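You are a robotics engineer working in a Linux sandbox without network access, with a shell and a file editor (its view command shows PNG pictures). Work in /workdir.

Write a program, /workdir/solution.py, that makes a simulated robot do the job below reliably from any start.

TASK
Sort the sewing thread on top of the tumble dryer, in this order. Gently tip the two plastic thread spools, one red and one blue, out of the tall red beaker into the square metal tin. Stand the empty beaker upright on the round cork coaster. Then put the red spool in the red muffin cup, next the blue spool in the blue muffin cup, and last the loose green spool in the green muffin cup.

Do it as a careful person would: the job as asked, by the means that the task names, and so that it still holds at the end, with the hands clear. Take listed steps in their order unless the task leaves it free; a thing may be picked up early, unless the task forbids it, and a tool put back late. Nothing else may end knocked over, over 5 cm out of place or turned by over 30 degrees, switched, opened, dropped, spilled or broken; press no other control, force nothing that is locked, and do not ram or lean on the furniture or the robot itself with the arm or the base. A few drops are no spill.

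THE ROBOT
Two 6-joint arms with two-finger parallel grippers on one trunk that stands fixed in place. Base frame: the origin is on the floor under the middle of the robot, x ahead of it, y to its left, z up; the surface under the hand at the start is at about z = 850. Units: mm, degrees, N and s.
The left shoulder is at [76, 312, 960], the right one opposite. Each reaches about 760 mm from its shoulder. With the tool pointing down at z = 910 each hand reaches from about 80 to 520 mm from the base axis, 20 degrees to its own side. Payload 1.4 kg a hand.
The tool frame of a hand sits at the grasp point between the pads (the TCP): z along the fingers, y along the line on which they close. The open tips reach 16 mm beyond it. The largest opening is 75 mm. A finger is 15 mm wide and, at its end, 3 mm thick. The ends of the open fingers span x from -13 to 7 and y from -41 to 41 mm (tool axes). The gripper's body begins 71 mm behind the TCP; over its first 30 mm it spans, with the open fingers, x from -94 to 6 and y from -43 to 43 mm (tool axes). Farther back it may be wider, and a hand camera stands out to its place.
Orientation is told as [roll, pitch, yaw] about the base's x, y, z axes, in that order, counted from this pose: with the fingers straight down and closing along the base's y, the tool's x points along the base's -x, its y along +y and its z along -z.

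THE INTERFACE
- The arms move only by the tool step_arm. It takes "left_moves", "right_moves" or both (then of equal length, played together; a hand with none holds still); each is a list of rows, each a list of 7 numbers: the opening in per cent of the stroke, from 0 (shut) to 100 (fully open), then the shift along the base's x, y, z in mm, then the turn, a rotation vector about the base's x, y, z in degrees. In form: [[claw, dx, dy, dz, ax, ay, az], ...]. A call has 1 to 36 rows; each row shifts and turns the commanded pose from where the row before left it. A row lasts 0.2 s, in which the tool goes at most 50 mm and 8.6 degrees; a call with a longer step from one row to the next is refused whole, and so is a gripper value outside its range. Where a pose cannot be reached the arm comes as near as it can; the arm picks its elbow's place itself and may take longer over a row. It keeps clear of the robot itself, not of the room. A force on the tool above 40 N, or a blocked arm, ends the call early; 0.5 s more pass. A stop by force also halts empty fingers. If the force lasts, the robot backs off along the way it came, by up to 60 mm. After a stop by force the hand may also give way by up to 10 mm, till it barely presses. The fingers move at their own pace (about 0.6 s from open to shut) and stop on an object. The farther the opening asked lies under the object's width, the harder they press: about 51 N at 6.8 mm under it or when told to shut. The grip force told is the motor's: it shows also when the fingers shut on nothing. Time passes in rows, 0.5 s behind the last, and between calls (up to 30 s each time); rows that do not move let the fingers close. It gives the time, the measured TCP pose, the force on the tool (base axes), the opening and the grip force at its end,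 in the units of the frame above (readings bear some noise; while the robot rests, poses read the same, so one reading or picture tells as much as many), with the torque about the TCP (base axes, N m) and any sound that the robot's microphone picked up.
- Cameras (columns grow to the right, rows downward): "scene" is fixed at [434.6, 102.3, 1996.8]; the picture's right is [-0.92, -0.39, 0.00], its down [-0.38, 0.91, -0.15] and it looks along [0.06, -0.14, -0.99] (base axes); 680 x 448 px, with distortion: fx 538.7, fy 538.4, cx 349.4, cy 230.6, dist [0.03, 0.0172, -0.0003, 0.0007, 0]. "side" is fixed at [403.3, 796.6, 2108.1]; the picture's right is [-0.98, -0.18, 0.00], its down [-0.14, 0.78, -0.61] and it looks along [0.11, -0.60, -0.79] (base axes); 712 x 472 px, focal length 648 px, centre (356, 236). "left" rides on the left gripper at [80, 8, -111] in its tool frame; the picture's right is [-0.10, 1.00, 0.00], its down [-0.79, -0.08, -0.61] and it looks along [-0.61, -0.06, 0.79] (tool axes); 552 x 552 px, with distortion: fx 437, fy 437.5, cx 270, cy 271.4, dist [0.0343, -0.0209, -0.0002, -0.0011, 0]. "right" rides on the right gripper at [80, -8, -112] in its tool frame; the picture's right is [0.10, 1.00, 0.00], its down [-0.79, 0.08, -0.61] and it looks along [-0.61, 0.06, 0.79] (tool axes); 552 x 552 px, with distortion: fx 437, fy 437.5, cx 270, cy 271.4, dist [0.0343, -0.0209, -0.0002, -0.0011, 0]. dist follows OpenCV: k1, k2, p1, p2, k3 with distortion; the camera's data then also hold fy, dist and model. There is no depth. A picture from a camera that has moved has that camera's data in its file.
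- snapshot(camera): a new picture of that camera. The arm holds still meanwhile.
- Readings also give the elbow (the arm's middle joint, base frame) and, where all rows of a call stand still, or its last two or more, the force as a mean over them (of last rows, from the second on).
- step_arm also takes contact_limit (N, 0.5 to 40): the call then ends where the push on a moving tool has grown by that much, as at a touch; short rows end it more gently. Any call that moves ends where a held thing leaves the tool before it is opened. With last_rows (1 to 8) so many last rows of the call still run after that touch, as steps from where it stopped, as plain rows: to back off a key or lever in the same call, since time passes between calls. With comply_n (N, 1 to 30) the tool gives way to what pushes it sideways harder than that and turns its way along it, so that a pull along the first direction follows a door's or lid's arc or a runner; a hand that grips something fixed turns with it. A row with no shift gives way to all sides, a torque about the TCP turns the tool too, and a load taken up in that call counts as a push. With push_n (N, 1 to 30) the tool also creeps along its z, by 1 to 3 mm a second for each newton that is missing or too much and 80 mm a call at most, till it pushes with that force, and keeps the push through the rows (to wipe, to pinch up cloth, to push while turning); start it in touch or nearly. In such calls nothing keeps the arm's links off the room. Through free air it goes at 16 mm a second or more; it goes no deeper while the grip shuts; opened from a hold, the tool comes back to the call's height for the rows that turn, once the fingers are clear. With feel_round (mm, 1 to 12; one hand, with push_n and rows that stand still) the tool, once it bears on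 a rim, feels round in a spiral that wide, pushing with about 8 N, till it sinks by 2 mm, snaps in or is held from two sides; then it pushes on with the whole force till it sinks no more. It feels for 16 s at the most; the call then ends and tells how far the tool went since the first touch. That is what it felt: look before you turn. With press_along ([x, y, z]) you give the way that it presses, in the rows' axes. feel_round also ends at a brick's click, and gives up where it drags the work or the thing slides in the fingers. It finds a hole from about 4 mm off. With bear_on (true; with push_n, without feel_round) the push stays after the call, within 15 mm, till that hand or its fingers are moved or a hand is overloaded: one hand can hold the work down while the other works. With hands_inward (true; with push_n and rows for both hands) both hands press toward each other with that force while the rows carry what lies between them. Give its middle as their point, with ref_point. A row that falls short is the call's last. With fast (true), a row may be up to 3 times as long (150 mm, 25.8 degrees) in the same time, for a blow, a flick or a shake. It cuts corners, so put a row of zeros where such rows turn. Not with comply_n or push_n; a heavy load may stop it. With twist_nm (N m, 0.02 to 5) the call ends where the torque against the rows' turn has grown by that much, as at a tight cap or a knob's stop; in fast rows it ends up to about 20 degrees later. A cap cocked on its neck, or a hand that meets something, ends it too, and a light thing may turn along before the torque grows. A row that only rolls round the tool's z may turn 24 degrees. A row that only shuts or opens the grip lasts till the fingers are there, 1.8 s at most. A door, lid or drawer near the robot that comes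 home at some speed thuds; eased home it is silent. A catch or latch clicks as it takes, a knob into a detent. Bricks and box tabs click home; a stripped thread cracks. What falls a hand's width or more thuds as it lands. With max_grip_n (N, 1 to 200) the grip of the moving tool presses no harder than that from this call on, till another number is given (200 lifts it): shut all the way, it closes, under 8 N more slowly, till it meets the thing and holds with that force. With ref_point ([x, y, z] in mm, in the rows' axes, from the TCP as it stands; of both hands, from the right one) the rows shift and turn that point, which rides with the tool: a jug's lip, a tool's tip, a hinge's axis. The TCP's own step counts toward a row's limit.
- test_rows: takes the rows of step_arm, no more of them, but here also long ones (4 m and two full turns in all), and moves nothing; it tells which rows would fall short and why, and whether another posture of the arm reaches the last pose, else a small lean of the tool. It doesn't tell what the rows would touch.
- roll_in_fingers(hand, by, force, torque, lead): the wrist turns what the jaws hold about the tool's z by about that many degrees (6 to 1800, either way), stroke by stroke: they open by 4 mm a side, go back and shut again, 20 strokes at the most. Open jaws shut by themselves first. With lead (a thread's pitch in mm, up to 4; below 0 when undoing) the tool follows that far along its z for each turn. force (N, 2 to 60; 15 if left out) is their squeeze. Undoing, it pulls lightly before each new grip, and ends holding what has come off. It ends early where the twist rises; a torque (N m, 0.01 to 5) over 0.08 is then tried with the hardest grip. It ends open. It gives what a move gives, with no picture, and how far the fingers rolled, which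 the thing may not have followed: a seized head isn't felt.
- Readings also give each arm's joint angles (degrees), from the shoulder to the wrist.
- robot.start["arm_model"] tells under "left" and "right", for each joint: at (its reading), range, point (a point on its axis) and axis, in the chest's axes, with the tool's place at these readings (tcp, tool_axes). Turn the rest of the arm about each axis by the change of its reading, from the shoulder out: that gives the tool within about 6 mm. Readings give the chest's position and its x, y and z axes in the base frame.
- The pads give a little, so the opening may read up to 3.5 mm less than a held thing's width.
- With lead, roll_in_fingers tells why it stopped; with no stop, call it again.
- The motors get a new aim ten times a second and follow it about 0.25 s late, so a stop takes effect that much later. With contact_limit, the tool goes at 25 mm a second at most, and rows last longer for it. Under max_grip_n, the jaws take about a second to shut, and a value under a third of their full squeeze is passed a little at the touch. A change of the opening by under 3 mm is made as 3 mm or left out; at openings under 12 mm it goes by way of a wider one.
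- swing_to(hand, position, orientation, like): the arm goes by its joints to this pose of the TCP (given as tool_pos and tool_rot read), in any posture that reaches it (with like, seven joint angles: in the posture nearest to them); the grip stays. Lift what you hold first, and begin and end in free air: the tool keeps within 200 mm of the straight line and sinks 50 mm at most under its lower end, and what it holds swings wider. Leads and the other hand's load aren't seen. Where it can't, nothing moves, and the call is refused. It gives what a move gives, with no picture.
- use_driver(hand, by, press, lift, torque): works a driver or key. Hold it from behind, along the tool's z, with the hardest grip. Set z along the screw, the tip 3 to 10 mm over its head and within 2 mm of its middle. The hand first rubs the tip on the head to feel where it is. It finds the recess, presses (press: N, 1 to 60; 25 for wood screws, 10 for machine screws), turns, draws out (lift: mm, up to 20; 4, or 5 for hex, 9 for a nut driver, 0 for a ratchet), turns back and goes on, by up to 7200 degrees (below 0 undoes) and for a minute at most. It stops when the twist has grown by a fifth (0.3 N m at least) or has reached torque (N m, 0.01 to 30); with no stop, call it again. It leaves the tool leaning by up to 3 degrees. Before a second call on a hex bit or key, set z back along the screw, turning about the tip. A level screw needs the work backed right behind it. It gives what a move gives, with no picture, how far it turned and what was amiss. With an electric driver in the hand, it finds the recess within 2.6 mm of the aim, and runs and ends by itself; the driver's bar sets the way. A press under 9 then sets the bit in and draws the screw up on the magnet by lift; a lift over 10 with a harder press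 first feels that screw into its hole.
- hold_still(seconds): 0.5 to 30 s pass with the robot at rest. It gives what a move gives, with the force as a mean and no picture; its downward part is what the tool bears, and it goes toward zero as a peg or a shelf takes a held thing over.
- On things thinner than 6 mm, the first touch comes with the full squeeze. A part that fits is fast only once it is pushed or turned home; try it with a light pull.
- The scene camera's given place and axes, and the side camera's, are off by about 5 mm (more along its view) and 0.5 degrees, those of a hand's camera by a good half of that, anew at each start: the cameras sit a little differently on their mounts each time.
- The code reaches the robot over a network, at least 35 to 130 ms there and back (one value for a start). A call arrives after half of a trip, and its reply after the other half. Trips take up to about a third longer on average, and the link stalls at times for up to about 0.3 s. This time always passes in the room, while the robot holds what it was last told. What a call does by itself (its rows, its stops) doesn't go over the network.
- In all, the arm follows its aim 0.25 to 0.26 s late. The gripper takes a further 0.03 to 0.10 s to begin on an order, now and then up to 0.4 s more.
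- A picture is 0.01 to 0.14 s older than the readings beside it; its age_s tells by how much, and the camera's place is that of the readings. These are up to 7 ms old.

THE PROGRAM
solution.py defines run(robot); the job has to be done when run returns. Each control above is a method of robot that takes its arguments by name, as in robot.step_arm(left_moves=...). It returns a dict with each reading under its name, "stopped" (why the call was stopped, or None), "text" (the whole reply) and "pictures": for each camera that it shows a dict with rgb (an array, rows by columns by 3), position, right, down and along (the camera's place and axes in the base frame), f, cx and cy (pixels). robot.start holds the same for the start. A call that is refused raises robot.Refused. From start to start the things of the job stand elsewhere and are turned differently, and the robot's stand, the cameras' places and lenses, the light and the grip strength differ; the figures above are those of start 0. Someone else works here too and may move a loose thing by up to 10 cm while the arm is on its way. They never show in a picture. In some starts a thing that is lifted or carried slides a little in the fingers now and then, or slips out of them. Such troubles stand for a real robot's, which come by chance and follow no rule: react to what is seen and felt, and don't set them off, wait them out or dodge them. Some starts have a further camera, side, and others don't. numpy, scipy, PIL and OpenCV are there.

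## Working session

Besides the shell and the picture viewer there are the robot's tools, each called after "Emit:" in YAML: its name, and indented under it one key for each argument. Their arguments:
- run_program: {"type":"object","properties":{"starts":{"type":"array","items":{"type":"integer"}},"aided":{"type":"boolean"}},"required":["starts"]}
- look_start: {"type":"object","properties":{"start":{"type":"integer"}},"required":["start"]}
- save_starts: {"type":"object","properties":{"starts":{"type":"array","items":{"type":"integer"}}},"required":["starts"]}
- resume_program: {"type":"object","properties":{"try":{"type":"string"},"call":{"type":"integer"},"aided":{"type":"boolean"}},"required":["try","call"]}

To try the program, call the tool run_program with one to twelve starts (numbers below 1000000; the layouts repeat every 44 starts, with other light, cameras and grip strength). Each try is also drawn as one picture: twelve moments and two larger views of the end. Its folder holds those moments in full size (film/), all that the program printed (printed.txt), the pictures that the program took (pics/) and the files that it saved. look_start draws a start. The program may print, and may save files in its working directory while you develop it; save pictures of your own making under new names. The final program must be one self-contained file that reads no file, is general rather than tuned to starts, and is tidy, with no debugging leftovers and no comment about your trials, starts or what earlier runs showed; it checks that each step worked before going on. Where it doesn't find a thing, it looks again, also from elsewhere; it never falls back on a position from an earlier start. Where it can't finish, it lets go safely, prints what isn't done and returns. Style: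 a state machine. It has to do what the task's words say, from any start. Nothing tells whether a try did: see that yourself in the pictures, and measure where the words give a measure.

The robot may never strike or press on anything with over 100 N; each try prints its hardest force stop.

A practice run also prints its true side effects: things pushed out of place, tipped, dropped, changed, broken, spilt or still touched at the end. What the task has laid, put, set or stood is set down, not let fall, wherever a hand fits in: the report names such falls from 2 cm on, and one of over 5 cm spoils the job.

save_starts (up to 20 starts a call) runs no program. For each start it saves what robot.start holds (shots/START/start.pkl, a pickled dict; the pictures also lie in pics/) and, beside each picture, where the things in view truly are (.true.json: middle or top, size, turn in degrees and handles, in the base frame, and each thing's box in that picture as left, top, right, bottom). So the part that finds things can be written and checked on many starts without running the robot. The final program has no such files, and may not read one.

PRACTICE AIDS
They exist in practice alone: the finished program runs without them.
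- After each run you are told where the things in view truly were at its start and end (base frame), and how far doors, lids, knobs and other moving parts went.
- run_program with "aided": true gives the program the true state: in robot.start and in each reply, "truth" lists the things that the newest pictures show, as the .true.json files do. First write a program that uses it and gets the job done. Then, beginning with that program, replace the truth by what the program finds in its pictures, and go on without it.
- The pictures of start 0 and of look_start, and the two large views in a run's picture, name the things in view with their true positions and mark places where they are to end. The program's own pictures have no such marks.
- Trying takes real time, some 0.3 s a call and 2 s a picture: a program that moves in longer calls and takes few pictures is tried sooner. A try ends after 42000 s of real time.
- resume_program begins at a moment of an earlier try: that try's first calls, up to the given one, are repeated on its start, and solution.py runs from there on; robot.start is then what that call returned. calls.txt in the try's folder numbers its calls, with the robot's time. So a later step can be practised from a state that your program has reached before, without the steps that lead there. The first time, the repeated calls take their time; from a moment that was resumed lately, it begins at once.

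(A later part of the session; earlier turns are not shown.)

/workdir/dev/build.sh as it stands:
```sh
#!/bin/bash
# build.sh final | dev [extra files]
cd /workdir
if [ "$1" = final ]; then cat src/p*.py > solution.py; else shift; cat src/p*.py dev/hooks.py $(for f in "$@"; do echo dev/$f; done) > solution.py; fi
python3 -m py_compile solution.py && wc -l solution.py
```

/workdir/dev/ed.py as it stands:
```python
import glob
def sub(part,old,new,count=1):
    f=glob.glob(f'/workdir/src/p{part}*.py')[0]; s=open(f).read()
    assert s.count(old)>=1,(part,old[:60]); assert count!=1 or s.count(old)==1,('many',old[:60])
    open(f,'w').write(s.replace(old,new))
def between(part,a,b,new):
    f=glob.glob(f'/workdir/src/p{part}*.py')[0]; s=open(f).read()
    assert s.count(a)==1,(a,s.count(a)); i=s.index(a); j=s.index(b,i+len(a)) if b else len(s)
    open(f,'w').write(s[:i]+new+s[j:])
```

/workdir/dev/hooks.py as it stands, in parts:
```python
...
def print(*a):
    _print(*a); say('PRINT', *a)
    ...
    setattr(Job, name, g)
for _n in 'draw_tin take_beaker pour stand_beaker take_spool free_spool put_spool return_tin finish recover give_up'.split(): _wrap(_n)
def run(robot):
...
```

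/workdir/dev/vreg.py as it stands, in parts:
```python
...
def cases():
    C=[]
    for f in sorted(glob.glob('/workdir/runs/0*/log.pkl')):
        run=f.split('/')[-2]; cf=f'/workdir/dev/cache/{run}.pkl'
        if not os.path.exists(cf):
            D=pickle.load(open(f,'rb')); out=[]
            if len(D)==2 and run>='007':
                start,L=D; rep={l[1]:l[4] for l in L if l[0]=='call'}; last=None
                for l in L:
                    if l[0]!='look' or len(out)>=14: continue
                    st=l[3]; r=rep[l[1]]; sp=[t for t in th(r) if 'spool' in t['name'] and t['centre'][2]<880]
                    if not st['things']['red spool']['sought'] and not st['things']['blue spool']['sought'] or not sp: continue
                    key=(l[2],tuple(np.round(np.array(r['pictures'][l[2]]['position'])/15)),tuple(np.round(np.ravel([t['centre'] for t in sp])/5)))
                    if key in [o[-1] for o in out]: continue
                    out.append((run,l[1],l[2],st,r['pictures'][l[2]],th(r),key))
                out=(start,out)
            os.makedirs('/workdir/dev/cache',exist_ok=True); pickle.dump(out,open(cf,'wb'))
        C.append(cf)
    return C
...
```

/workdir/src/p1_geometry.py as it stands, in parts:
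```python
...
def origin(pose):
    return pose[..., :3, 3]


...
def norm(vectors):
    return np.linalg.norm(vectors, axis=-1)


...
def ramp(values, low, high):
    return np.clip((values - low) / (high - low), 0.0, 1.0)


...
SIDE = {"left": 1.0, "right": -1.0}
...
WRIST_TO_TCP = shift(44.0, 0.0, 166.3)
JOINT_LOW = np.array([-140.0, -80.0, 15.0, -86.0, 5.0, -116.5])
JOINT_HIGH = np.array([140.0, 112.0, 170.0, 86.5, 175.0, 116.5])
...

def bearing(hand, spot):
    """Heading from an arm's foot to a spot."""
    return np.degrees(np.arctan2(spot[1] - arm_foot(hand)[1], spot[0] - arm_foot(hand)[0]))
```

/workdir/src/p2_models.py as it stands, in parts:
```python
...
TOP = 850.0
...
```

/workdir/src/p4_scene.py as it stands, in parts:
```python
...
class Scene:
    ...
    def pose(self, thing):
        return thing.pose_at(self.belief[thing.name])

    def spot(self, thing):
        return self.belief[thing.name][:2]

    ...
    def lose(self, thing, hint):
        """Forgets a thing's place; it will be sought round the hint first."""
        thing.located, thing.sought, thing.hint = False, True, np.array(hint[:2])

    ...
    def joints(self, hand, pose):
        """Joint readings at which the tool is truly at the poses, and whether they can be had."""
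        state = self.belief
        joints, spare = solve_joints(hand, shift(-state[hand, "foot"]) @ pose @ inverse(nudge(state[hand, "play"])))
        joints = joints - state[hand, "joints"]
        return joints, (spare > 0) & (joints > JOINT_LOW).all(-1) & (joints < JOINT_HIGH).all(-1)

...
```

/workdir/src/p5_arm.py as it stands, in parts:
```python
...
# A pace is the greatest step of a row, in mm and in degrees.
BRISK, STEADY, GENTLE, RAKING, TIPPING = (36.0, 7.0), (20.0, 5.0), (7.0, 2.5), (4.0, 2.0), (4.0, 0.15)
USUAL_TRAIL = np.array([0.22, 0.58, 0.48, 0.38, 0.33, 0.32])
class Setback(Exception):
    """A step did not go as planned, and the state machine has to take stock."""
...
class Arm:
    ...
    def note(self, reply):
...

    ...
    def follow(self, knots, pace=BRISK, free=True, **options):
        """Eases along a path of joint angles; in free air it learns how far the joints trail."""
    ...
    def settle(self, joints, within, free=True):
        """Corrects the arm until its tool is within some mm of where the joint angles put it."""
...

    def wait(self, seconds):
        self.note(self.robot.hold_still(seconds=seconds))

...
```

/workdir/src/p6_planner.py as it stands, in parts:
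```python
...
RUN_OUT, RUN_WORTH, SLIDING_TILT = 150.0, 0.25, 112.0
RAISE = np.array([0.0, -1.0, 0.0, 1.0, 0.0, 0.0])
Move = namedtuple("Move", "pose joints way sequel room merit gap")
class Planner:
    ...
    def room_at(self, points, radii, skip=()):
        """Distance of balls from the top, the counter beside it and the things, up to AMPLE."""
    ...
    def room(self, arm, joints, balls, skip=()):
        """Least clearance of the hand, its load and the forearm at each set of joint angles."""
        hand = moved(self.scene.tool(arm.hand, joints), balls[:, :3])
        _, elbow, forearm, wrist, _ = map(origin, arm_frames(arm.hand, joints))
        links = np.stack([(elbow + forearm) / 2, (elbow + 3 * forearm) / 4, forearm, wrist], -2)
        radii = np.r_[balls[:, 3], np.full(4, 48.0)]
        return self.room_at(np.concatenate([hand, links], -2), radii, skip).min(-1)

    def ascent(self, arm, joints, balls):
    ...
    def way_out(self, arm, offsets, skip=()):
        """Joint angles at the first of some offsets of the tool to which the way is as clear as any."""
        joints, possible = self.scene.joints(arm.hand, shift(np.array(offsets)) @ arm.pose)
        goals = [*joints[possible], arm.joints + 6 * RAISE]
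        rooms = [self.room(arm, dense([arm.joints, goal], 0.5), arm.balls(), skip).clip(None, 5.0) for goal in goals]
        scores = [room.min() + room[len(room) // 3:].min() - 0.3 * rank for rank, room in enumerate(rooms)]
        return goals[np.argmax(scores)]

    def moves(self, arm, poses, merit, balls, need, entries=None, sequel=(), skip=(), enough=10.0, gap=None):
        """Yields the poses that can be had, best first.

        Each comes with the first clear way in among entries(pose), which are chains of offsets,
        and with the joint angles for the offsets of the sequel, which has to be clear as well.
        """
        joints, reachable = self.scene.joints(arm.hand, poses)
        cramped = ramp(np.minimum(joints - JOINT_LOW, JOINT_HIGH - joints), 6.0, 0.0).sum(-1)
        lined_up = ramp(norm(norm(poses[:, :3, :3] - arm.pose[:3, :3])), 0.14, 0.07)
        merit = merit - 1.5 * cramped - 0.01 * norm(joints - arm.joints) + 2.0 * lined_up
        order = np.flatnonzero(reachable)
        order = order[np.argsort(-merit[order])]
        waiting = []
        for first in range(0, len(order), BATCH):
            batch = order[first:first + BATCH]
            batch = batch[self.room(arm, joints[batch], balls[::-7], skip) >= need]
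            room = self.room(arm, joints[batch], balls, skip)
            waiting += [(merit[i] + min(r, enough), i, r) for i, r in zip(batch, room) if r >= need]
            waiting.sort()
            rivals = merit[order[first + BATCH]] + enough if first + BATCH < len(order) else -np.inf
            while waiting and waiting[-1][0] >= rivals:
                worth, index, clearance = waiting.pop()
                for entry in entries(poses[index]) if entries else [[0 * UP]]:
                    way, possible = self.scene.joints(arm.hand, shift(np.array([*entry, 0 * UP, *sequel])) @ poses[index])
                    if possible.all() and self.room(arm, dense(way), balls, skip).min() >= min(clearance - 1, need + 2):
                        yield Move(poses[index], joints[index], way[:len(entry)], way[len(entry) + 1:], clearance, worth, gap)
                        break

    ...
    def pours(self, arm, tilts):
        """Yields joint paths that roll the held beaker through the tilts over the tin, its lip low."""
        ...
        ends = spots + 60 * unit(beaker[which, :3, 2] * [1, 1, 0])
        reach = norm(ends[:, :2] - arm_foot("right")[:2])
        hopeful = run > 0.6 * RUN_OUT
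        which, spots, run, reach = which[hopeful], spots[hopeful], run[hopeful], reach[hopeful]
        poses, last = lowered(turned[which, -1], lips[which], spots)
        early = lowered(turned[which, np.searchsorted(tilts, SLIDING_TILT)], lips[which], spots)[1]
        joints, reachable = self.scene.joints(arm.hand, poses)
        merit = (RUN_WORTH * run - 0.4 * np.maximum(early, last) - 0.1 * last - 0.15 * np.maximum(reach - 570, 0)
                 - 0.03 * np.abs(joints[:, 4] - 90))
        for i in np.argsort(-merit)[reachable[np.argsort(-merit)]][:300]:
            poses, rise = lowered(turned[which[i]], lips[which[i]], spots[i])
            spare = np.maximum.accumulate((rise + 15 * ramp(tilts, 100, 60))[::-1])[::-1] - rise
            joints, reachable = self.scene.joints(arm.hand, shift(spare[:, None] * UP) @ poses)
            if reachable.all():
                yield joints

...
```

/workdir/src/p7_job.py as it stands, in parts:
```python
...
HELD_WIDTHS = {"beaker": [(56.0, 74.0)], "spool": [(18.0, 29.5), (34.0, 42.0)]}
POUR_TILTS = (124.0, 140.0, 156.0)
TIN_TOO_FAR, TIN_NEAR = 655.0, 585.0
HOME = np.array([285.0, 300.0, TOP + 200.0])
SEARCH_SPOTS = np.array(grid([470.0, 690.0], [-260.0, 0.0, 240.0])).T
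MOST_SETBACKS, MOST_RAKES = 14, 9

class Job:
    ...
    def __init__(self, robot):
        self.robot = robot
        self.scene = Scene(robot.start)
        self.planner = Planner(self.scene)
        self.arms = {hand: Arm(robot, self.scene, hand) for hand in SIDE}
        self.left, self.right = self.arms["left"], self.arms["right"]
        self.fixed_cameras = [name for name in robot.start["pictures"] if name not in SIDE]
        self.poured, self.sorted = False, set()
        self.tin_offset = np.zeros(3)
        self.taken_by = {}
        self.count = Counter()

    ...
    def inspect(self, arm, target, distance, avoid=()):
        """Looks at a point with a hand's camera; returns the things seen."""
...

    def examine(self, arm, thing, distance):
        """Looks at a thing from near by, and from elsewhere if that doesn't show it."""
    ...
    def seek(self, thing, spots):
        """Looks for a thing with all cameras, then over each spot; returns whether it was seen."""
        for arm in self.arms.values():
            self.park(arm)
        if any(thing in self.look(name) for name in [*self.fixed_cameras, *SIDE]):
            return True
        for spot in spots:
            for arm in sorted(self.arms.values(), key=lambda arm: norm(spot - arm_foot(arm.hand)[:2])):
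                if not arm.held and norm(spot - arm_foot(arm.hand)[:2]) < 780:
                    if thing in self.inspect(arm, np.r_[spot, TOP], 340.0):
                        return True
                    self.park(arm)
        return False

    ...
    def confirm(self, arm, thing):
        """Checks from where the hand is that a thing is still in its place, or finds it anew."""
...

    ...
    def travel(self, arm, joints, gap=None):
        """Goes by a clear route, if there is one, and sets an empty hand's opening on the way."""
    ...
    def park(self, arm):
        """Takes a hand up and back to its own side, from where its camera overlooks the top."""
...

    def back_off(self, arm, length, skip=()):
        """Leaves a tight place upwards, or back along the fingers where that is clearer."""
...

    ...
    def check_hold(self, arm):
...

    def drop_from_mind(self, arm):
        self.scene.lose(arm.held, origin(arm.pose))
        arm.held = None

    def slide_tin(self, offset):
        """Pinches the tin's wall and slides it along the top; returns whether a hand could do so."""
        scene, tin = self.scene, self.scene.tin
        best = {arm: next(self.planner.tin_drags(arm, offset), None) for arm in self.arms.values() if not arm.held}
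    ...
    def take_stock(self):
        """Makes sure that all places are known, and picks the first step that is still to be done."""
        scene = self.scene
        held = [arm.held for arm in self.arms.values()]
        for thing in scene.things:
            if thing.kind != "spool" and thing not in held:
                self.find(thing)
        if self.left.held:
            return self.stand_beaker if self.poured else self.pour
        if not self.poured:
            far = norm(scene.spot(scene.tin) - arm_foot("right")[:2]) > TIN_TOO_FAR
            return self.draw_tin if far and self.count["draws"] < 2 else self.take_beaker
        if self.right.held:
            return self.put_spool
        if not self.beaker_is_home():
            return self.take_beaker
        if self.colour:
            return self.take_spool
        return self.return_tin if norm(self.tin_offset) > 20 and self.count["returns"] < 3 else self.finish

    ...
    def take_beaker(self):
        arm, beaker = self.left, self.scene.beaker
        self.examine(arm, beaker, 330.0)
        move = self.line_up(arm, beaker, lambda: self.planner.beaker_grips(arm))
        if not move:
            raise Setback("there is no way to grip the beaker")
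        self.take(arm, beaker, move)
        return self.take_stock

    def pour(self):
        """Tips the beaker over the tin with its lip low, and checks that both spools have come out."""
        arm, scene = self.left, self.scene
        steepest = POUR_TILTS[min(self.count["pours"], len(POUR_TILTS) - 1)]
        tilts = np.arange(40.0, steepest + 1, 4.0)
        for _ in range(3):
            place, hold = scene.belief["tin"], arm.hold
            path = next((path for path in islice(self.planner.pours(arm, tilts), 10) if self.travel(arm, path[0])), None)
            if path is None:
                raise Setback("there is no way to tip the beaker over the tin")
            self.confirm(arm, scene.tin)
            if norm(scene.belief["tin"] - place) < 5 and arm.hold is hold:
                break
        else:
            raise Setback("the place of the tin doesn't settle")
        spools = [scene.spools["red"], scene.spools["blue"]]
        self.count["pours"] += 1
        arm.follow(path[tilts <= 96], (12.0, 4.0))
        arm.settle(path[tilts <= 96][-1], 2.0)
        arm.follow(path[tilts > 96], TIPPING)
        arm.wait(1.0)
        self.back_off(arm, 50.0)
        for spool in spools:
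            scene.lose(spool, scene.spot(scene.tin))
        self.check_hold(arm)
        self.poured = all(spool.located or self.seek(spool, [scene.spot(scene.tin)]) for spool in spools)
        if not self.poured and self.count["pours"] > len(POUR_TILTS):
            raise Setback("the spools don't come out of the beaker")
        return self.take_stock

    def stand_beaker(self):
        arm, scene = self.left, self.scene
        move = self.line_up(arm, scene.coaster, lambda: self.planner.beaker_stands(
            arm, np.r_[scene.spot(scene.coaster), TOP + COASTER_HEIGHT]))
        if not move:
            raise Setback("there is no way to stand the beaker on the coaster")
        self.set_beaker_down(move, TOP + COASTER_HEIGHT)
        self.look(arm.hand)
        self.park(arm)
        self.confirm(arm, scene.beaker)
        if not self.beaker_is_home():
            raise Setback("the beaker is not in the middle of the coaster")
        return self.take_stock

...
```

```bash
cd /workdir/dev; cat > /tmp/e1.py <<'EOF'
import sys; sys.path.insert(0,'/workdir/dev')
from ed import *
sub(5,"(4.0, 2.0), (4.0, 0.15)","(4.0, 2.0), (4.0, 1.0)")
sub(5,'''    def wait(self, seconds):''','''    def anchor(self):
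        """In free air, sets the robot's own command to ours, from which it parts at a stop."""
        angles = Rotation.from_matrix(self.command[:3, :3] * [-1, 1, -1]).as_euler("xyz", degrees=True)
        self.note(self.robot.swing_to(hand=self.hand, position=origin(self.command).tolist(), orientation=angles.tolist(),
                                      like=np.insert(self.joints, 2, 0.0).tolist()))

    def wait(self, seconds):''')
sub(1,"JOINT_LOW = np.array([-140.0, -80.0, 15.0, -86.0, 5.0, -116.5])","JOINT_LOW = np.array([-140.0, -80.0, 20.0, -86.0, 10.0, -116.5])")
sub(1,'''def bearing(hand, spot):''','''def strain(joints):
    """How near a posture is to the joints' limits and to a stretched elbow; 0 when at ease."""
    return ramp(np.minimum(joints - JOINT_LOW, JOINT_HIGH - joints), 6.0, 0.0).sum(-1) + 2 * ramp(joints[..., 2], 44.0, 24.0)


def bearing(hand, spot):''')
sub(6,'''        cramped = ramp(np.minimum(joints - JOINT_LOW, JOINT_HIGH - joints), 6.0, 0.0).sum(-1)
''','')
sub(6,"merit - 1.5 * cramped - 0.01","merit - 1.5 * strain(joints) - 0.01")
sub(6,'''        return self.room_at(np.concatenate([hand, links], -2), radii, skip).min(-1)
''','''        points = np.concatenate([hand, links], -2)
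        other_hand = norm(points - (HOME + [-30.0, 10.0, 60.0]) * [1, -SIDE[arm.hand], 1]) - radii - 140.0
        return np.minimum(self.room_at(points, radii, skip), other_hand).min(-1)
''')
sub(6,"RAISE = np.array(","HOME = np.array([285.0, 300.0, TOP + 200.0])\nRAISE = np.array(")
sub(7,"HOME = np.array([285.0, 300.0, TOP + 200.0])\n","")
sub(6,"scores = [room.min() + room[len(room) // 3:].min() - 0.3 * rank for rank, room in enumerate(rooms)]\n        return goals[np.argmax(scores)]",
 "scores = [room.min() + room[len(room) // 3:].min() - 0.3 * rank for rank, room in enumerate(rooms)]\n        return goals[np.argmax(scores - 0.8 * strain(np.array(goals)))]")
sub(6,"                 - 0.03 * np.abs(joints[:, 4] - 90))","                 - 0.03 * np.abs(joints[:, 4] - 90) - 4 * ramp(joints[:, 2], 55.0, 30.0))")
sub(6,"            if reachable.all():\n                yield joints","            if reachable.all() and joints[:, 2].min() > JOINT_LOW[2] + 8:\n                yield joints")
sub(7,'''            self.park(arm)
        for thing in self.scene.things:
            if thing.located:''','''            self.park(arm)
            arm.anchor()
        for thing in self.scene.things:
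            if thing.located:''')
sub(7,"POUR_TILTS = (124.0, 140.0, 156.0)","POUR_TILTS = (124.0, 132.0, 140.0, 148.0)")
between(7,"    def pour(self):","    def stand_beaker(self):",'''    def pour(self):
        """Tips the beaker over the tin with its lip low; farther each time that a spool has stayed inside."""
        arm, scene = self.left, self.scene
        if self.count["pours"] >= MOST_POURS:
            print("The spools don't come out of the beaker.")
            return self.give_up
        for _ in range(3):
            place, hold = scene.belief["tin"], arm.hold
            plans = ((tilts, path) for steepest in POUR_TILTS[2 * self.count["pours"]::-1]
                     for tilts in [np.arange(40.0, steepest + 1, 4.0)] for path in islice(self.planner.pours(arm, tilts), 10))
            tilts, path = next(((tilts, path) for tilts, path in plans if self.travel(arm, path[0])), (None, None))
            if path is None:
                raise Setback("there is no way to tip the beaker over the tin")
            self.confirm(arm, scene.tin)
            if norm(scene.belief["tin"] - place) < 5 and arm.hold is hold:
                break
        else:
            raise Setback("the place of the tin doesn't settle")
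        self.count["pours"] += 1
        self.tipped = True
        for spool in self.tipped_spools:
            scene.lose(spool, scene.spot(scene.tin))
        arm.follow(path[tilts <= 96], (12.0, 4.0))
        arm.settle(path[tilts <= 96][-1], 2.0)
        arm.follow(path[tilts > 96], TIPPING)
        arm.wait(1.0)
        self.back_off(arm, 50.0)
        self.check_hold(arm)
        return self.take_stock

    def check_pour(self):
        """Looks whether both spools have come out."""
        self.poured = all(spool.located or self.seek(spool, [self.scene.spot(self.scene.tin)]) for spool in self.tipped_spools)
        self.tipped = False
        return self.take_stock

''')
sub(7,"MOST_SETBACKS, MOST_RAKES = 14, 9","MOST_SETBACKS, MOST_POURS, MOST_RAKES = 14, 4, 9")
sub(7,"        self.poured, self.sorted = False, set()\n","        self.tipped_spools = [self.scene.spools[\"red\"], self.scene.spools[\"blue\"]]\n        self.tipped, self.poured, self.sorted = False, False, set()\n")
sub(7,'''        if self.left.held:
            return self.stand_beaker''','''        if self.tipped:
            return self.check_pour
        if self.left.held:
            return self.stand_beaker''')
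sub(7,'''        arm, beaker = self.left, self.scene.beaker
        self.examine(arm, beaker, 330.0)''','''        """Grips the beaker from the side, after a close look at the coaster, which it will hide."""
        arm, beaker = self.left, self.scene.beaker
        if not self.scene.coaster.seen_near:
            self.inspect(arm, origin(self.scene.pose(self.scene.coaster)), 250.0)
        self.examine(arm, beaker, 330.0)''')
sub(7,'''            arm.held = None
            self.park(arm)
        return self.report''','''            arm.held = None
            self.park(arm)
        if norm(self.tin_offset) > 20:
            self.slide_tin(-self.tin_offset)
        return self.report''')
EOF
python3 /tmp/e1.py; sed -i "s/'draw_tin take_beaker pour /'draw_tin take_beaker pour check_pour /" hooks.py; ./build.sh dev; sed -n 1,60p mock.py
```

```text
1937 solution.py
from t4 import *
import traceback
class Mock:
    class Refused(Exception): pass
    def __init__(s,n):
        s.start=load(n); T=truth(n); s.rng=np.random.default_rng(n); s.t=0; s.n=0
        s.P={h:read_pose(s.start,h) for h in SIDE}; s.gap={h:75. for h in SIDE}; s.held={}
        s.X={k.replace('_',' '):shift(*T[k][:2],TOP+(20 if 'spool' in k else 0))@turn(2,T['tin_yaw'] if k=='tin' else 0) for k in T if k not in('dial','tin_yaw')}
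        s.tin0=origin(s.X['tin']).copy(); s.incup={}; s.notes=[]
    def reply(s):
        r={'stopped':None}
        for h,P in s.P.items():
            r[h+'_tool_pos']=origin(P); r[h+'_tool_rot']=Rotation.from_matrix(P[:3,:3]*[-1,1,-1]).as_euler('xyz',degrees=True)
            r[h+'_joint angles']=np.insert(solve_joints(h,P)[0],2,0); r[h+'_finger_gap']=s.gap[h]
        return r
    def hold_still(s,seconds): s.t+=seconds; return s.reply()
    def step_arm(s,max_grip_n=None,**kw):
        (k,rows),=kw.items(); h=k[:-6]; s.n+=1; s.t+=.2*len(rows)+.6; assert 1<=len(rows)<=36
        for row in rows:
            row=np.array(row); assert norm(row[1:4])<=50 and norm(row[4:])<=8.6 and 0<=row[0]<=100,row
            P0=s.P[h]; P=nudge(row[1:])@P0; P[:3,3]=origin(P0)+row[1:4]; s.P[h]=P
            if h in s.held and row[0]>0:
                n,H=s.held.pop(h)
                if 'spool' in n:
                    c=n.replace('spool','cup'); d=origin(s.X[n])-origin(s.X[c]); s.notes.append('%s d%.0f z%.0f'%(n[0],norm(d[:2]),d[2])); del s.X[n]
            if h in s.held:
                n,H=s.held[h]; old=origin(s.X[n]).copy(); s.X[n]=P@H
                if n=='tin':
                    for m in('red spool','blue spool'):
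                        if m in s.X: s.X[m]=shift((origin(s.X[n])-old)*[1,1,0])@s.X[m]
                if n=='beaker' and tilt(s.X[n])>110 and 'red spool' not in s.X and not s.incup:
                    s.incup={1:1}; B=s.X[n]; lip=moved(B,ring(40,130,36)); lip=lip[lip[:,2].argmin()]; fl=unit(B[:3,2]*[1,1,0]); Ti=inverse(s.X['tin'])
                    s.notes.append('lip %.0f %s flow %.0f'%(lip[2]-850,moved(Ti,lip[None])[0,:2].round(),np.degrees(np.arctan2(fl[1],fl[0]))))
                    for m in('red spool','blue spool'):
                        while 1:
                            p=moved(Ti,(lip+fl*s.rng.uniform(50,170)+s.rng.normal(0,30,3))[None])[0,:2]; y=s.rng.uniform(0,180)
                            if abs(p[0])>75: y=90
                            elif abs(p[1])>75: y=0
                            e=np.abs([np.cos(np.radians(y)),np.sin(np.radians(y))]); lim=96-20*e-13.9*e[::-1]
                            X=s.X['tin']@shift(*np.clip(p,-lim,lim),4.)@turn(2,y)@spool_rest(True)
                            if m=='red spool' or distance_to('spool',moved(inverse(s.X['red spool'])@X,SKIN['spool'])).min()>0 and norm(origin(X)-origin(s.X['red spool']))>28: break
                        s.X[m]=X
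            elif row[0]==0 and max_grip_n:
                d={n:(distance_to(n.split()[-1],moved(inverse(X),origin(P)[None]))[0]) for n,X in s.X.items() if 'cup' not in n}
                n=min(d,key=d.get); s.gap[h]=0
                if d[n]<4:
                    H=inverse(P)@s.X[n]; s.held[h]=(n,seated(H) if 'spool' in n else H); s.gap[h]={'beaker':67,'tin':3}.get(n,39 if abs(H[1,2])>.75 else 24)
            else:
                s.gap[h]=row[0]*.75; tips=moved(P,np.vstack(fingers(s.gap[h]))); dv=(origin(P)-origin(P0))*[1,1,0]
                for m in('red spool','blue spool'):
                    if m in s.X and 1<norm(dv)<5 and abs(row[3])<1.5 and distance_to('spool',moved(inverse(s.X[m]),tips)).min()<0: s.X[m]=shift(dv*.8)@s.X[m]
        return s.reply()
def look(self,camera):
    r=self.robot; r.t+=.1; r.looks=getattr(r,'looks',0)+1; held=[a.held for a in self.arms.values()]; seen=[]
    for t in self.scene.things:
        if t.sought and t not in held and t.name in r.X:
            X=r.X[t.name]; ly=t.kind=='spool' and tilt(X)>45; yaw=np.degrees(np.arctan2(*X[1::-1,2 if ly else 0]))
            self.scene.put(t,[*origin(X)[:2],yaw if ly or t.kind=='tin' else 0],shift(self.scene.floor(origin(X)[None,:2])[0]*UP)@spool_rest(ly) if t.kind=='spool' else None,1.); seen.append(t)
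    self.scene.counter_edge=max(self.scene.counter_edge,*(r.X[k][1,3]+50 for k in('beaker','coaster') if k not in [getattr(h,'name',0) for h in held]))
    return seen
```

```bash
cd /workdir/dev; sed -i 's/    def hold_still(s,seconds)/    def swing_to(s,**kw): return s.reply()\n    def hold_still(s,seconds)/' mock.py; sed -i 's/self.scene.put(t,\[\*origin(X)\[:2\],yaw if ly or t.kind==.tin. else 0\],\(.*\),1.); seen.append(t)/self.scene.put(t,[*origin(X)[:2],yaw if ly or t.kind=="tin" else 0],\1,1.); seen.append(t); t.seen_near=True/' mock.py; (python3 mock.py $(seq 0 16) $(seq 18 21) > /tmp/m1.txt 2>&1 &); timeout 570 python3 mock.py $(seq 22 43) > /tmp/m2.txt 2>&1; cut -c1-200 /tmp/m1.txt /tmp/m2.txt
```

```text
Done.
0 DBPStFtptFtptpR. ['lip 13 [-7. -6.] flow -113', 'r d0 z32', 'b d1 z31', 'g d1 z32'] tin 0 calls 101 looks 45 t 233 cpu 14
Done.
1 BPStFtptFtptp. ['lip 16 [26.  5.] flow -106', 'r d0 z31', 'b d0 z31', 'g d0 z32'] tin 0 calls 84 looks 35 t 188 cpu 32
Done.
2 BPStptptp. ['lip 13 [-32.  -7.] flow -113', 'r d1 z30', 'b d0 z31', 'g d1 z37'] tin 0 calls 70 looks 31 t 166 cpu 8
Done.
3 BPStptptp. ['lip 23 [-24. -33.] flow 46', 'r d0 z32', 'b d0 z32', 'g d1 z35'] tin 0 calls 70 looks 31 t 155 cpu 8
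Done.
4 BPStFtptptp. ['lip 35 [ 50. -50.] flow 36', 'r d2 z31', 'b d0 z31', 'g d0 z32'] tin 0 calls 77 looks 33 t 176 cpu 11
Done.
5 BPStFtptFtptp. ['lip 13 [18.  5.] flow -107', 'r d0 z31', 'b d0 z32', 'g d0 z32'] tin 0 calls 84 looks 35 t 191 cpu 36
Done.
6 BPStFtFtptptp. ['lip 13 [-6. -6.] flow -109', 'r d0 z31', 'b d1 z30', 'g d1 z37'] tin 0 calls 84 looks 35 t 190 cpu 20
Done.
7 BPStFtptptp. ['lip 14 [ 9. 22.] flow 38', 'r d0 z31', 'b d0 z32', 'g d0 z32'] tin 0 calls 77 looks 33 t 178 cpu 14
Done.
8 BPStFtFtFtptptp. ['lip 16 [  7. -15.] flow -108', 'r d0 z31', 'b d0 z32', 'g d0 z32'] tin 0 calls 91 looks 37 t 211 cpu 32
Done.
9 BPStFtptFtptp. ['lip 13 [ 8. 20.] flow 42', 'r d0 z32', 'b d0 z31', 'g d0 z32'] tin 0 calls 84 looks 35 t 192 cpu 27
Done.
10 BPStFtptptp. ['lip 22 [-21. -37.] flow 50', 'r d0 z31', 'b d0 z31', 'g d0 z32'] tin 0 calls 77 looks 33 t 174 cpu 14
Done.
11 DBPStptFtptpR. ['lip 15 [-30.  -9.] flow -107', 'r d0 z31', 'b d0 z32', 'g d0 z32'] tin 0 calls 95 looks 43 t 216 cpu 21
Done.
12 BPStptFtptp. ['lip 16 [10.  8.] flow -109', 'r d0 z32', 'b d0 z32', 'g d2 z32'] tin 0 calls 77 looks 33 t 171 cpu 18
Done.
13 DBPStptFtptpR. ['lip 15 [-27.  -5.] flow -106', 'r d0 z32', 'b d0 z32', 'g d2 z31'] tin 0 calls 95 looks 43 t 222 cpu 19
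Done.
14 BPStptptp. ['lip 24 [ 30. -25.] flow 40', 'r d0 z32', 'b d0 z32', 'g d1 z34'] tin 0 calls 70 looks 31 t 158 cpu 8
Done.
15 BPStFtptptp. ['lip 13 [-4.  7.] flow -111', 'r d0 z32', 'b d0 z32', 'g d0 z32'] tin 0 calls 77 looks 33 t 171 cpu 21
Done.
16 BPStFtFtptptp. ['lip 18 [  7. -15.] flow -99', 'r d0 z32', 'b d0 z31', 'g d2 z41'] tin 0 calls 84 looks 35 t 195 cpu 18
Done.
18 BPStptptp. ['lip 22 [-25. -33.] flow 43', 'r d0 z32', 'b d0 z32', 'g d0 z32'] tin 0 calls 70 looks 31 t 164 cpu 8
Done.
19 BPStFtptFtptp. ['lip 15 [-23.   1.] flow -98', 'r d0 z31', 'b d0 z32', 'g d1 z37'] tin 0 calls 84 looks 35 t 191 cpu 30
Done.
20 BPStptFtptp. ['lip 17 [-14.   3.] flow -100', 'r d0 z31', 'b d0 z32', 'g d1 z33'] tin 0 calls 77 looks 33 t 180 cpu 12
Done.
21 BPStFtptFtptp. ['lip 15 [30.  9.] flow -108', 'r d0 z32', 'b d2 z31', 'g d2 z47'] tin 0 calls 84 looks 35 t 190 cpu 38
Done.
22 BPStFtptptp. ['lip 16 [-8. 10.] flow -112', 'r d0 z32', 'b d0 z29', 'g d0 z32'] tin 0 calls 77 looks 33 t 173 cpu 20
Done.
23 DBPStFtptFtptpR. ['lip 13 [-31.  -3.] flow -102', 'r d0 z31', 'b d0 z31', 'g d5 z37'] tin 0 calls 101 looks 45 t 235 cpu 36
Done.
24 BPStFtptptp. ['lip 20 [-15.  26.] flow -108', 'r d0 z32', 'b d2 z31', 'g d2 z48'] tin 0 calls 77 looks 33 t 178 cpu 23
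Done.
25 BPStptFtptp. ['lip 17 [26.  9.] flow -104', 'r d0 z32', 'b d1 z30', 'g d1 z34'] tin 0 calls 77 looks 33 t 171 cpu 24
Done.
26 DBPStFtptFtptpR. ['lip 13 [21.  7.] flow -109', 'r d0 z35', 'b d2 z31', 'g d2 z46'] tin 0 calls 104 looks 45 t 251 cpu 41
Done.
27 BPStFtptFtptp. ['lip 14 [-6. 16.] flow -104', 'r d0 z31', 'b d1 z31', 'g d5 z37'] tin 0 calls 84 looks 35 t 197 cpu 33
Done.
28 DBPStFtFtptptpR. ['lip 13 [  8. -17.] flow -111', 'r d0 z31', 'b d1 z31', 'g d1 z37'] tin 0 calls 102 looks 45 t 240 cpu 30
Done.
29 BPStptptp. ['lip 13 [ 18. -12.] flow 36', 'r d0 z31', 'b d0 z31', 'g d0 z32'] tin 0 calls 70 looks 31 t 163 cpu 9
Done.
30 BPStFtptFtFtptp. ['lip 19 [25. -3.] flow -107', 'r d0 z31', 'b d0 z31', 'g d0 z32'] tin 0 calls 91 looks 37 t 202 cpu 46
Done.
31 BPStFtFtFtptptp. ['lip 14 [20. -4.] flow -106', 'r d0 z31', 'b d0 z32', 'g d0 z32'] tin 0 calls 91 looks 37 t 211 cpu 35
Done.
32 BPStFtptFtptp. ['lip 13 [15.  5.] flow -107', 'r d0 z31', 'b d0 z31', 'g d0 z32'] tin 0 calls 84 looks 35 t 191 cpu 27
Done.
33 BPStFtptptp. ['lip 18 [-5.  3.] flow -111', 'r d0 z32', 'b d0 z32', 'g d0 z32'] tin 0 calls 77 looks 33 t 176 cpu 11
Done.
34 DBPStptFtptpR. ['lip 15 [24.  1.] flow -105', 'r d0 z31', 'b d0 z31', 'g d2 z52'] tin 0 calls 95 looks 43 t 228 cpu 20
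Done.
35 DBPStptptpR. ['lip 23 [-25.  -9.] flow -84', 'r d0 z31', 'b d0 z32', 'g d2 z31'] tin 0 calls 87 looks 41 t 204 cpu 8
Done.
36 BPStptFtptp. ['lip 13 [ 6. -3.] flow -103', 'r d0 z29', 'b d1 z31', 'g d0 z32'] tin 0 calls 77 looks 33 t 172 cpu 14
Done.
37 BPStFtptFtptp. ['lip 17 [ 2. -8.] flow -105', 'r d0 z32', 'b d0 z31', 'g d0 z31'] tin 0 calls 84 looks 35 t 191 cpu 38
Done.
38 BPStFtptFtFtptp. ['lip 13 [ 8. -4.] flow -105', 'r d0 z31', 'b d0 z35', 'g d2 z45'] tin 0 calls 91 looks 37 t 219 cpu 34
Done.
39 BPStFtptFtptp. ['lip 13 [  6. -17.] flow -104', 'r d0 z31', 'b d0 z31', 'g d2 z48'] tin 0 calls 84 looks 35 t 190 cpu 19
Done.
40 BPStFtFtptptp. ['lip 15 [-12.   4.] flow -108', 'r d0 z32', 'b d0 z31', 'g d1 z37'] tin 0 calls 84 looks 35 t 191 cpu 54
Done.
41 BPStFtptFtptp. ['lip 17 [-4. 15.] flow -107', 'r d0 z31', 'b d0 z32', 'g d1 z32'] tin 0 calls 84 looks 35 t 184 cpu 21
```

```bash
cd /workdir/dev; ./build.sh dev
```

```text
1937 solution.py
```

Emit:
run_program:
  starts: [1,5,6,11,13,16,20,24,34,38]
  aided: true

```text
start 1: the program ran to its end; ended at 283 s after 177 calls; force stops 0; side effects: none; picture: runs/010_start1/film.png
truly, at the start (base frame, mm): plastic beaker middle [622.0, 213.0, 915.0], turned 152.0 degrees; square cake tin middle [540.0, 42.0, 875.0], turned 0.0 degrees; coaster middle [438.0, 237.0, 852.0], turned -96.0 degrees; thread spool middle [633.0, 207.0, 875.0], turned 160.0 degrees; silicone muffin cup middle [445.0, -117.0, 866.0], turned 60.0 degrees; thread spool middle [609.0, 219.0, 877.0], turned 159.0 degrees; silicone muffin cup middle [550.0, -128.0, 866.0], turned 0.0 degrees; thread spool middle [456.0, -264.0, 870.0], turned -49.0 degrees; silicone muffin cup middle [681.0,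 -212.0, 866.0], turned -77.0 degrees; tumble dryer start button middle [394.0, -275.0, 760.0], slid to -0.0 (shut 0.0, open 2.0); tumble dryer power button middle [394.0, -170.0, 760.0], slid to -0.0 (shut 0.0, open 2.0); washing machine soap drawer middle [497.0, -454.0, 770.0], slid to 0.0 (shut 0.0, open 200.0); tumble dryer water tank middle [468.0, 168.0, 768.0], slid to 0.0 (shut 0.0, open 200.0); tumble dryer program dial middle [386.0, -15.0, 776.0], turned to -0.0 degrees (shut 0.0, open 315.0); gym towel middle [640.0, -510.0, 856.0], its own corners [[852.0, -587.0, 853.0], [852.0, -580.0, 859.0], [431.0, -580.0, 859.0], [431.0, -584.0, 853.0]], 52% lying open; linen napkin middle [571.0, 521.0, 914.0], its own corners [[413.0, 344.0, 916.0], [736.0, 365.0, 915.0], [722.0, 687.0, 917.0], [399.0, 667.0, 915.0]], 100% lying open
truly, at the end (base frame, mm): plastic beaker middle [436.0, 235.0, 920.0], turned 169.0 degrees; square cake tin middle [552.0, 38.0, 875.0], turned 3.0 degrees; coaster middle [438.0, 237.0, 852.0], turned -96.0 degrees; thread spool middle [445.0, -117.0, 872.0], turned 82.0 degrees; silicone muffin cup middle [445.0, -117.0, 866.0], turned 60.0 degrees; thread spool middle [550.0, -128.0, 873.0], turned -55.0 degrees; silicone muffin cup middle [550.0, -128.0, 866.0], turned 0.0 degrees; thread spool middle [677.0, -214.0, 875.0], turned -92.0 degrees; silicone muffin cup middle [681.0, -212.0, 866.0], turned -77.0 degrees; tumble dryer start button middle [394.0, -275.0, 760.0], slid to -0.0 (shut 0.0, open 2.0); tumble dryer power button middle [394.0, -170.0, 760.0], slid to -0.0 (shut 0.0, open 2.0); tumble dryer water tank middle [468.0, 168.0, 768.0], slid to 0.0 (shut 0.0, open 200.0); washing machine soap drawer middle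 [497.0, -454.0, 770.0], slid to 0.0 (shut 0.0, open 200.0); linen napkin middle [571.0, 521.0, 914.0], its own corners [[413.0, 344.0, 916.0], [736.0, 365.0, 915.0], [722.0, 687.0, 917.0], [399.0, 667.0, 915.0]], 100% lying open; tumble dryer program dial middle [386.0, -15.0, 776.0], turned to -0.0 degrees (shut 0.0, open 315.0)
truly, parts that move: tumble dryer start button slides from 0 (shut) to 2 (open) mm: -0 at the start, -0 to -0 on the way, -0 at the end; tumble dryer power button slides from 0 (shut) to 2 (open) mm: -0 at the start, -0 to -0 on the way, -0 at the end; washing machine soap drawer slides from 0 (shut) to 200 (open) mm: 0 at the start, 0 to 0 on the way, 0 at the end; tumble dryer water tank slides from 0 (shut) to 200 (open) mm: 0 at the start, 0 to 0 on the way, 0 at the end; tumble dryer program dial turns from 0 (shut) to 315 (open) degrees: -0 at the start, -0 to -0 on the way, -0 at the end; washing machine program dial turns from 0 (shut) to 315 (open) degrees: -0 at the start, -0 to -0 on the way, -0 at the end; laundry cabinet right drawer slides from 0 (shut) to 370 (open) mm: 0 at the start, 0 to 0 on the way, 0 at the end; tumble dryer door turns from 0 (shut) to 130 (open) degrees: 0 at the start, 0 to 0 on the way, 0 at the end
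Done.
calls 177 robot time 282.6 real 946 cpu 22

start 5: the program ran to its end; ended at 245 s after 156 calls; force stops 0; side effects: none; picture: runs/010_start5/film.png
truly, at the start (base frame, mm): plastic beaker middle [721.0, 212.0, 915.0], turned 103.0 degrees; square cake tin middle [571.0, -16.0, 875.0], turned 4.0 degrees; coaster middle [451.0, 222.0, 852.0], turned 172.0 degrees; thread spool middle [724.0, 200.0, 875.0], turned 111.0 degrees; silicone muffin cup middle [471.0, -178.0, 866.0], turned -11.0 degrees; thread spool middle [718.0, 226.0, 877.0], turned 110.0 degrees; silicone muffin cup middle [633.0, -180.0, 866.0], turned 144.0 degrees; thread spool middle [416.0, -270.0, 870.0], turned -99.0 degrees; silicone muffin cup middle [693.0, -288.0, 866.0], turned 37.0 degrees; tumble dryer start button middle [394.0, -275.0, 760.0], slid to -0.0 (shut 0.0, open 2.0); tumble dryer power button middle [394.0, -170.0, 760.0], slid to -0.0 (shut 0.0, open 2.0); tumble dryer water tank middle [468.0, 168.0, 768.0], slid to 0.0 (shut 0.0, open 200.0); washing machine soap drawer middle [497.0, -454.0, 770.0], slid to 0.0 (shut 0.0, open 200.0); tumble dryer program dial middle [386.0, -15.0, 776.0], turned to -0.0 degrees (shut 0.0, open 315.0); linen napkin middle [571.0, 521.0, 914.0], its own corners [[413.0, 344.0, 916.0], [736.0, 365.0, 915.0], [722.0, 687.0, 917.0], [399.0, 667.0, 915.0]], 100% lying open; laundry cabinet right drawer middle [554.0, 547.0, 778.0], slid to 0.0 (shut 0.0, open 370.0)
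truly, at the end (base frame, mm): plastic beaker middle [451.0, 220.0, 920.0], turned 111.0 degrees; square cake tin middle [571.0, -16.0, 875.0], turned 4.0 degrees; coaster middle [451.0, 222.0, 852.0], turned 172.0 degrees; thread spool middle [466.0, -179.0, 875.0], turned -162.0 degrees; silicone muffin cup middle [471.0, -178.0, 866.0], turned -11.0 degrees; thread spool middle [629.0, -185.0, 875.0], turned -165.0 degrees; silicone muffin cup middle [633.0, -180.0, 866.0], turned 144.0 degrees; thread spool middle [688.0, -291.0, 875.0], turned -148.0 degrees; silicone muffin cup middle [693.0, -288.0, 866.0], turned 37.0 degrees; tumble dryer start button middle [394.0, -275.0, 760.0], slid to -0.0 (shut 0.0, open 2.0); tumble dryer power button middle [394.0, -170.0, 760.0], slid to -0.0 (shut 0.0, open 2.0); tumble dryer water tank middle [468.0, 168.0, 768.0], slid to 0.0 (shut 0.0, open 200.0); washing machine soap drawer middle [497.0, -454.0, 770.0], slid to 0.0 (shut 0.0, open 200.0); linen napkin middle [571.0, 521.0, 914.0], its own corners [[413.0, 344.0, 916.0], [736.0, 365.0, 915.0], [722.0, 687.0, 917.0], [399.0, 667.0, 915.0]], 100% lying open; tumble dryer program dial middle [386.0, -15.0, 776.0], turned to -0.0 degrees (shut 0.0, open 315.0); washing machine program dial middle [406.0, -635.0, 776.0], turned to -0.0 degrees (shut 0.0, open 315.0)
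truly, parts that move: tumble dryer start button slides from 0 (shut) to 2 (open) mm: -0 at the start, -0 to -0 on the way, -0 at the end; tumble dryer power button slides from 0 (shut) to 2 (open) mm: -0 at the start, -0 to -0 on the way, -0 at the end; tumble dryer water tank slides from 0 (shut) to 200 (open) mm: 0 at the start, 0 to 0 on the way, 0 at the end; washing machine soap drawer slides from 0 (shut) to 200 (open) mm: 0 at the start, 0 to 0 on the way, 0 at the end; tumble dryer program dial turns from 0 (shut) to 315 (open) degrees: -0 at the start, -0 to -0 on the way, -0 at the end; laundry cabinet right drawer slides from 0 (shut) to 370 (open) mm: 0 at the start, 0 to 0 on the way, 0 at the end; washing machine program dial turns from 0 (shut) to 315 (open) degrees: -0 at the start, -0 to -0 on the way, -0 at the end; iron heat dial turns from 0 (shut) to 270 (open) degrees: 0 at the start, 0 to 0 on the way, 0 at the end
Done.
calls 156 robot time 244.6 real 826 cpu 11

start 6: the program ran to its end; ended at 680 s after 410 calls; force stops 0; side effects: none; picture: runs/010_start6/film.png
truly, at the start (base frame, mm): plastic beaker middle [729.0, 228.0, 915.0], turned -140.0 degrees; square cake tin middle [584.0, 7.0, 875.0], turned -167.0 degrees; coaster middle [497.0, 223.0, 852.0], turned 48.0 degrees; thread spool middle [739.0, 237.0, 875.0], turned -146.0 degrees; silicone muffin cup middle [511.0, -174.0, 866.0], turned 5.0 degrees; thread spool middle [719.0, 220.0, 878.0], turned -145.0 degrees; silicone muffin cup middle [629.0, -190.0, 866.0], turned 0.0 degrees; thread spool middle [498.0, -308.0, 870.0], turned 91.0 degrees; silicone muffin cup middle [797.0, -273.0, 866.0], turned 140.0 degrees; tumble dryer start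 button middle [394.0, -275.0, 760.0], slid to -0.0 (shut 0.0, open 2.0); tumble dryer power button middle [394.0, -170.0, 760.0], slid to -0.0 (shut 0.0, open 2.0); washing machine soap drawer middle [497.0, -454.0, 770.0], slid to 0.0 (shut 0.0, open 200.0); tumble dryer water tank middle [468.0, 168.0, 768.0], slid to 0.0 (shut 0.0, open 200.0); tumble dryer program dial middle [386.0, -15.0, 776.0], turned to -0.0 degrees (shut 0.0, open 315.0); gym towel middle [640.0, -510.0, 856.0], its own corners [[852.0, -587.0, 853.0], [852.0, -580.0, 859.0], [431.0, -580.0, 859.0], [431.0, -584.0, 853.0]], 52% lying open; linen napkin middle [571.0, 521.0, 914.0], its own corners [[413.0, 344.0, 916.0], [736.0, 365.0, 915.0], [722.0, 687.0, 917.0], [399.0, 667.0, 915.0]], 100% lying open
truly, at the end (base frame, mm): plastic beaker middle [496.0, 225.0, 920.0], turned -152.0 degrees; square cake tin middle [584.0, 7.0, 875.0], turned -167.0 degrees; coaster middle [497.0, 223.0, 852.0], turned 48.0 degrees; thread spool middle [511.0, -173.0, 872.0], turned 130.0 degrees; silicone muffin cup middle [511.0, -174.0, 866.0], turned 5.0 degrees; thread spool middle [629.0, -191.0, 872.0], turned 128.0 degrees; silicone muffin cup middle [629.0, -190.0, 866.0], turned 0.0 degrees; thread spool middle [802.0, -276.0, 875.0], turned 40.0 degrees; silicone muffin cup middle [797.0, -273.0, 866.0], turned 140.0 degrees; tumble dryer start button middle [394.0, -275.0, 760.0], slid to -0.0 (shut 0.0, open 2.0); tumble dryer power button middle [394.0, -170.0, 760.0], slid to -0.0 (shut 0.0, open 2.0); tumble dryer water tank middle [468.0, 168.0, 768.0], slid to 0.0 (shut 0.0, open 200.0); washing machine soap drawer middle [497.0, -454.0, 770.0], slid to 0.0 (shut 0.0, open 200.0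); linen napkin middle [571.0, 521.0, 914.0], its own corners [[413.0, 344.0, 916.0], [736.0, 365.0, 915.0], [722.0, 687.0, 917.0], [399.0, 667.0, 915.0]], 100% lying open; tumble dryer program dial middle [386.0, -15.0, 776.0], turned to -0.0 degrees (shut 0.0, open 315.0); washing machine program dial middle [406.0, -635.0, 776.0], turned to -0.0 degrees (shut 0.0, open 315.0)
truly, parts that move: tumble dryer start button slides from 0 (shut) to 2 (open) mm: -0 at the start, -0 to -0 on the way, -0 at the end; tumble dryer power button slides from 0 (shut) to 2 (open) mm: -0 at the start, -0 to -0 on the way, -0 at the end; washing machine soap drawer slides from 0 (shut) to 200 (open) mm: 0 at the start, 0 to 0 on the way, 0 at the end; tumble dryer water tank slides from 0 (shut) to 200 (open) mm: 0 at the start, 0 to 0 on the way, 0 at the end; tumble dryer program dial turns from 0 (shut) to 315 (open) degrees: -0 at the start, -0 to -0 on the way, -0 at the end; washing machine program dial turns from 0 (shut) to 315 (open) degrees: -0 at the start, -0 to -0 on the way, -0 at the end; laundry cabinet right drawer slides from 0 (shut) to 370 (open) mm: 0 at the start, 0 to 0 on the way, 0 at the end; iron heat dial turns from 0 (shut) to 270 (open) degrees: 0 at the start, 0 to 0 on the way, 0 at the end
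Setback: something is in the way of the grip on the blue spool
Setback: the green spool has missed its cup
Setback: the green spool is nowhere to be seen
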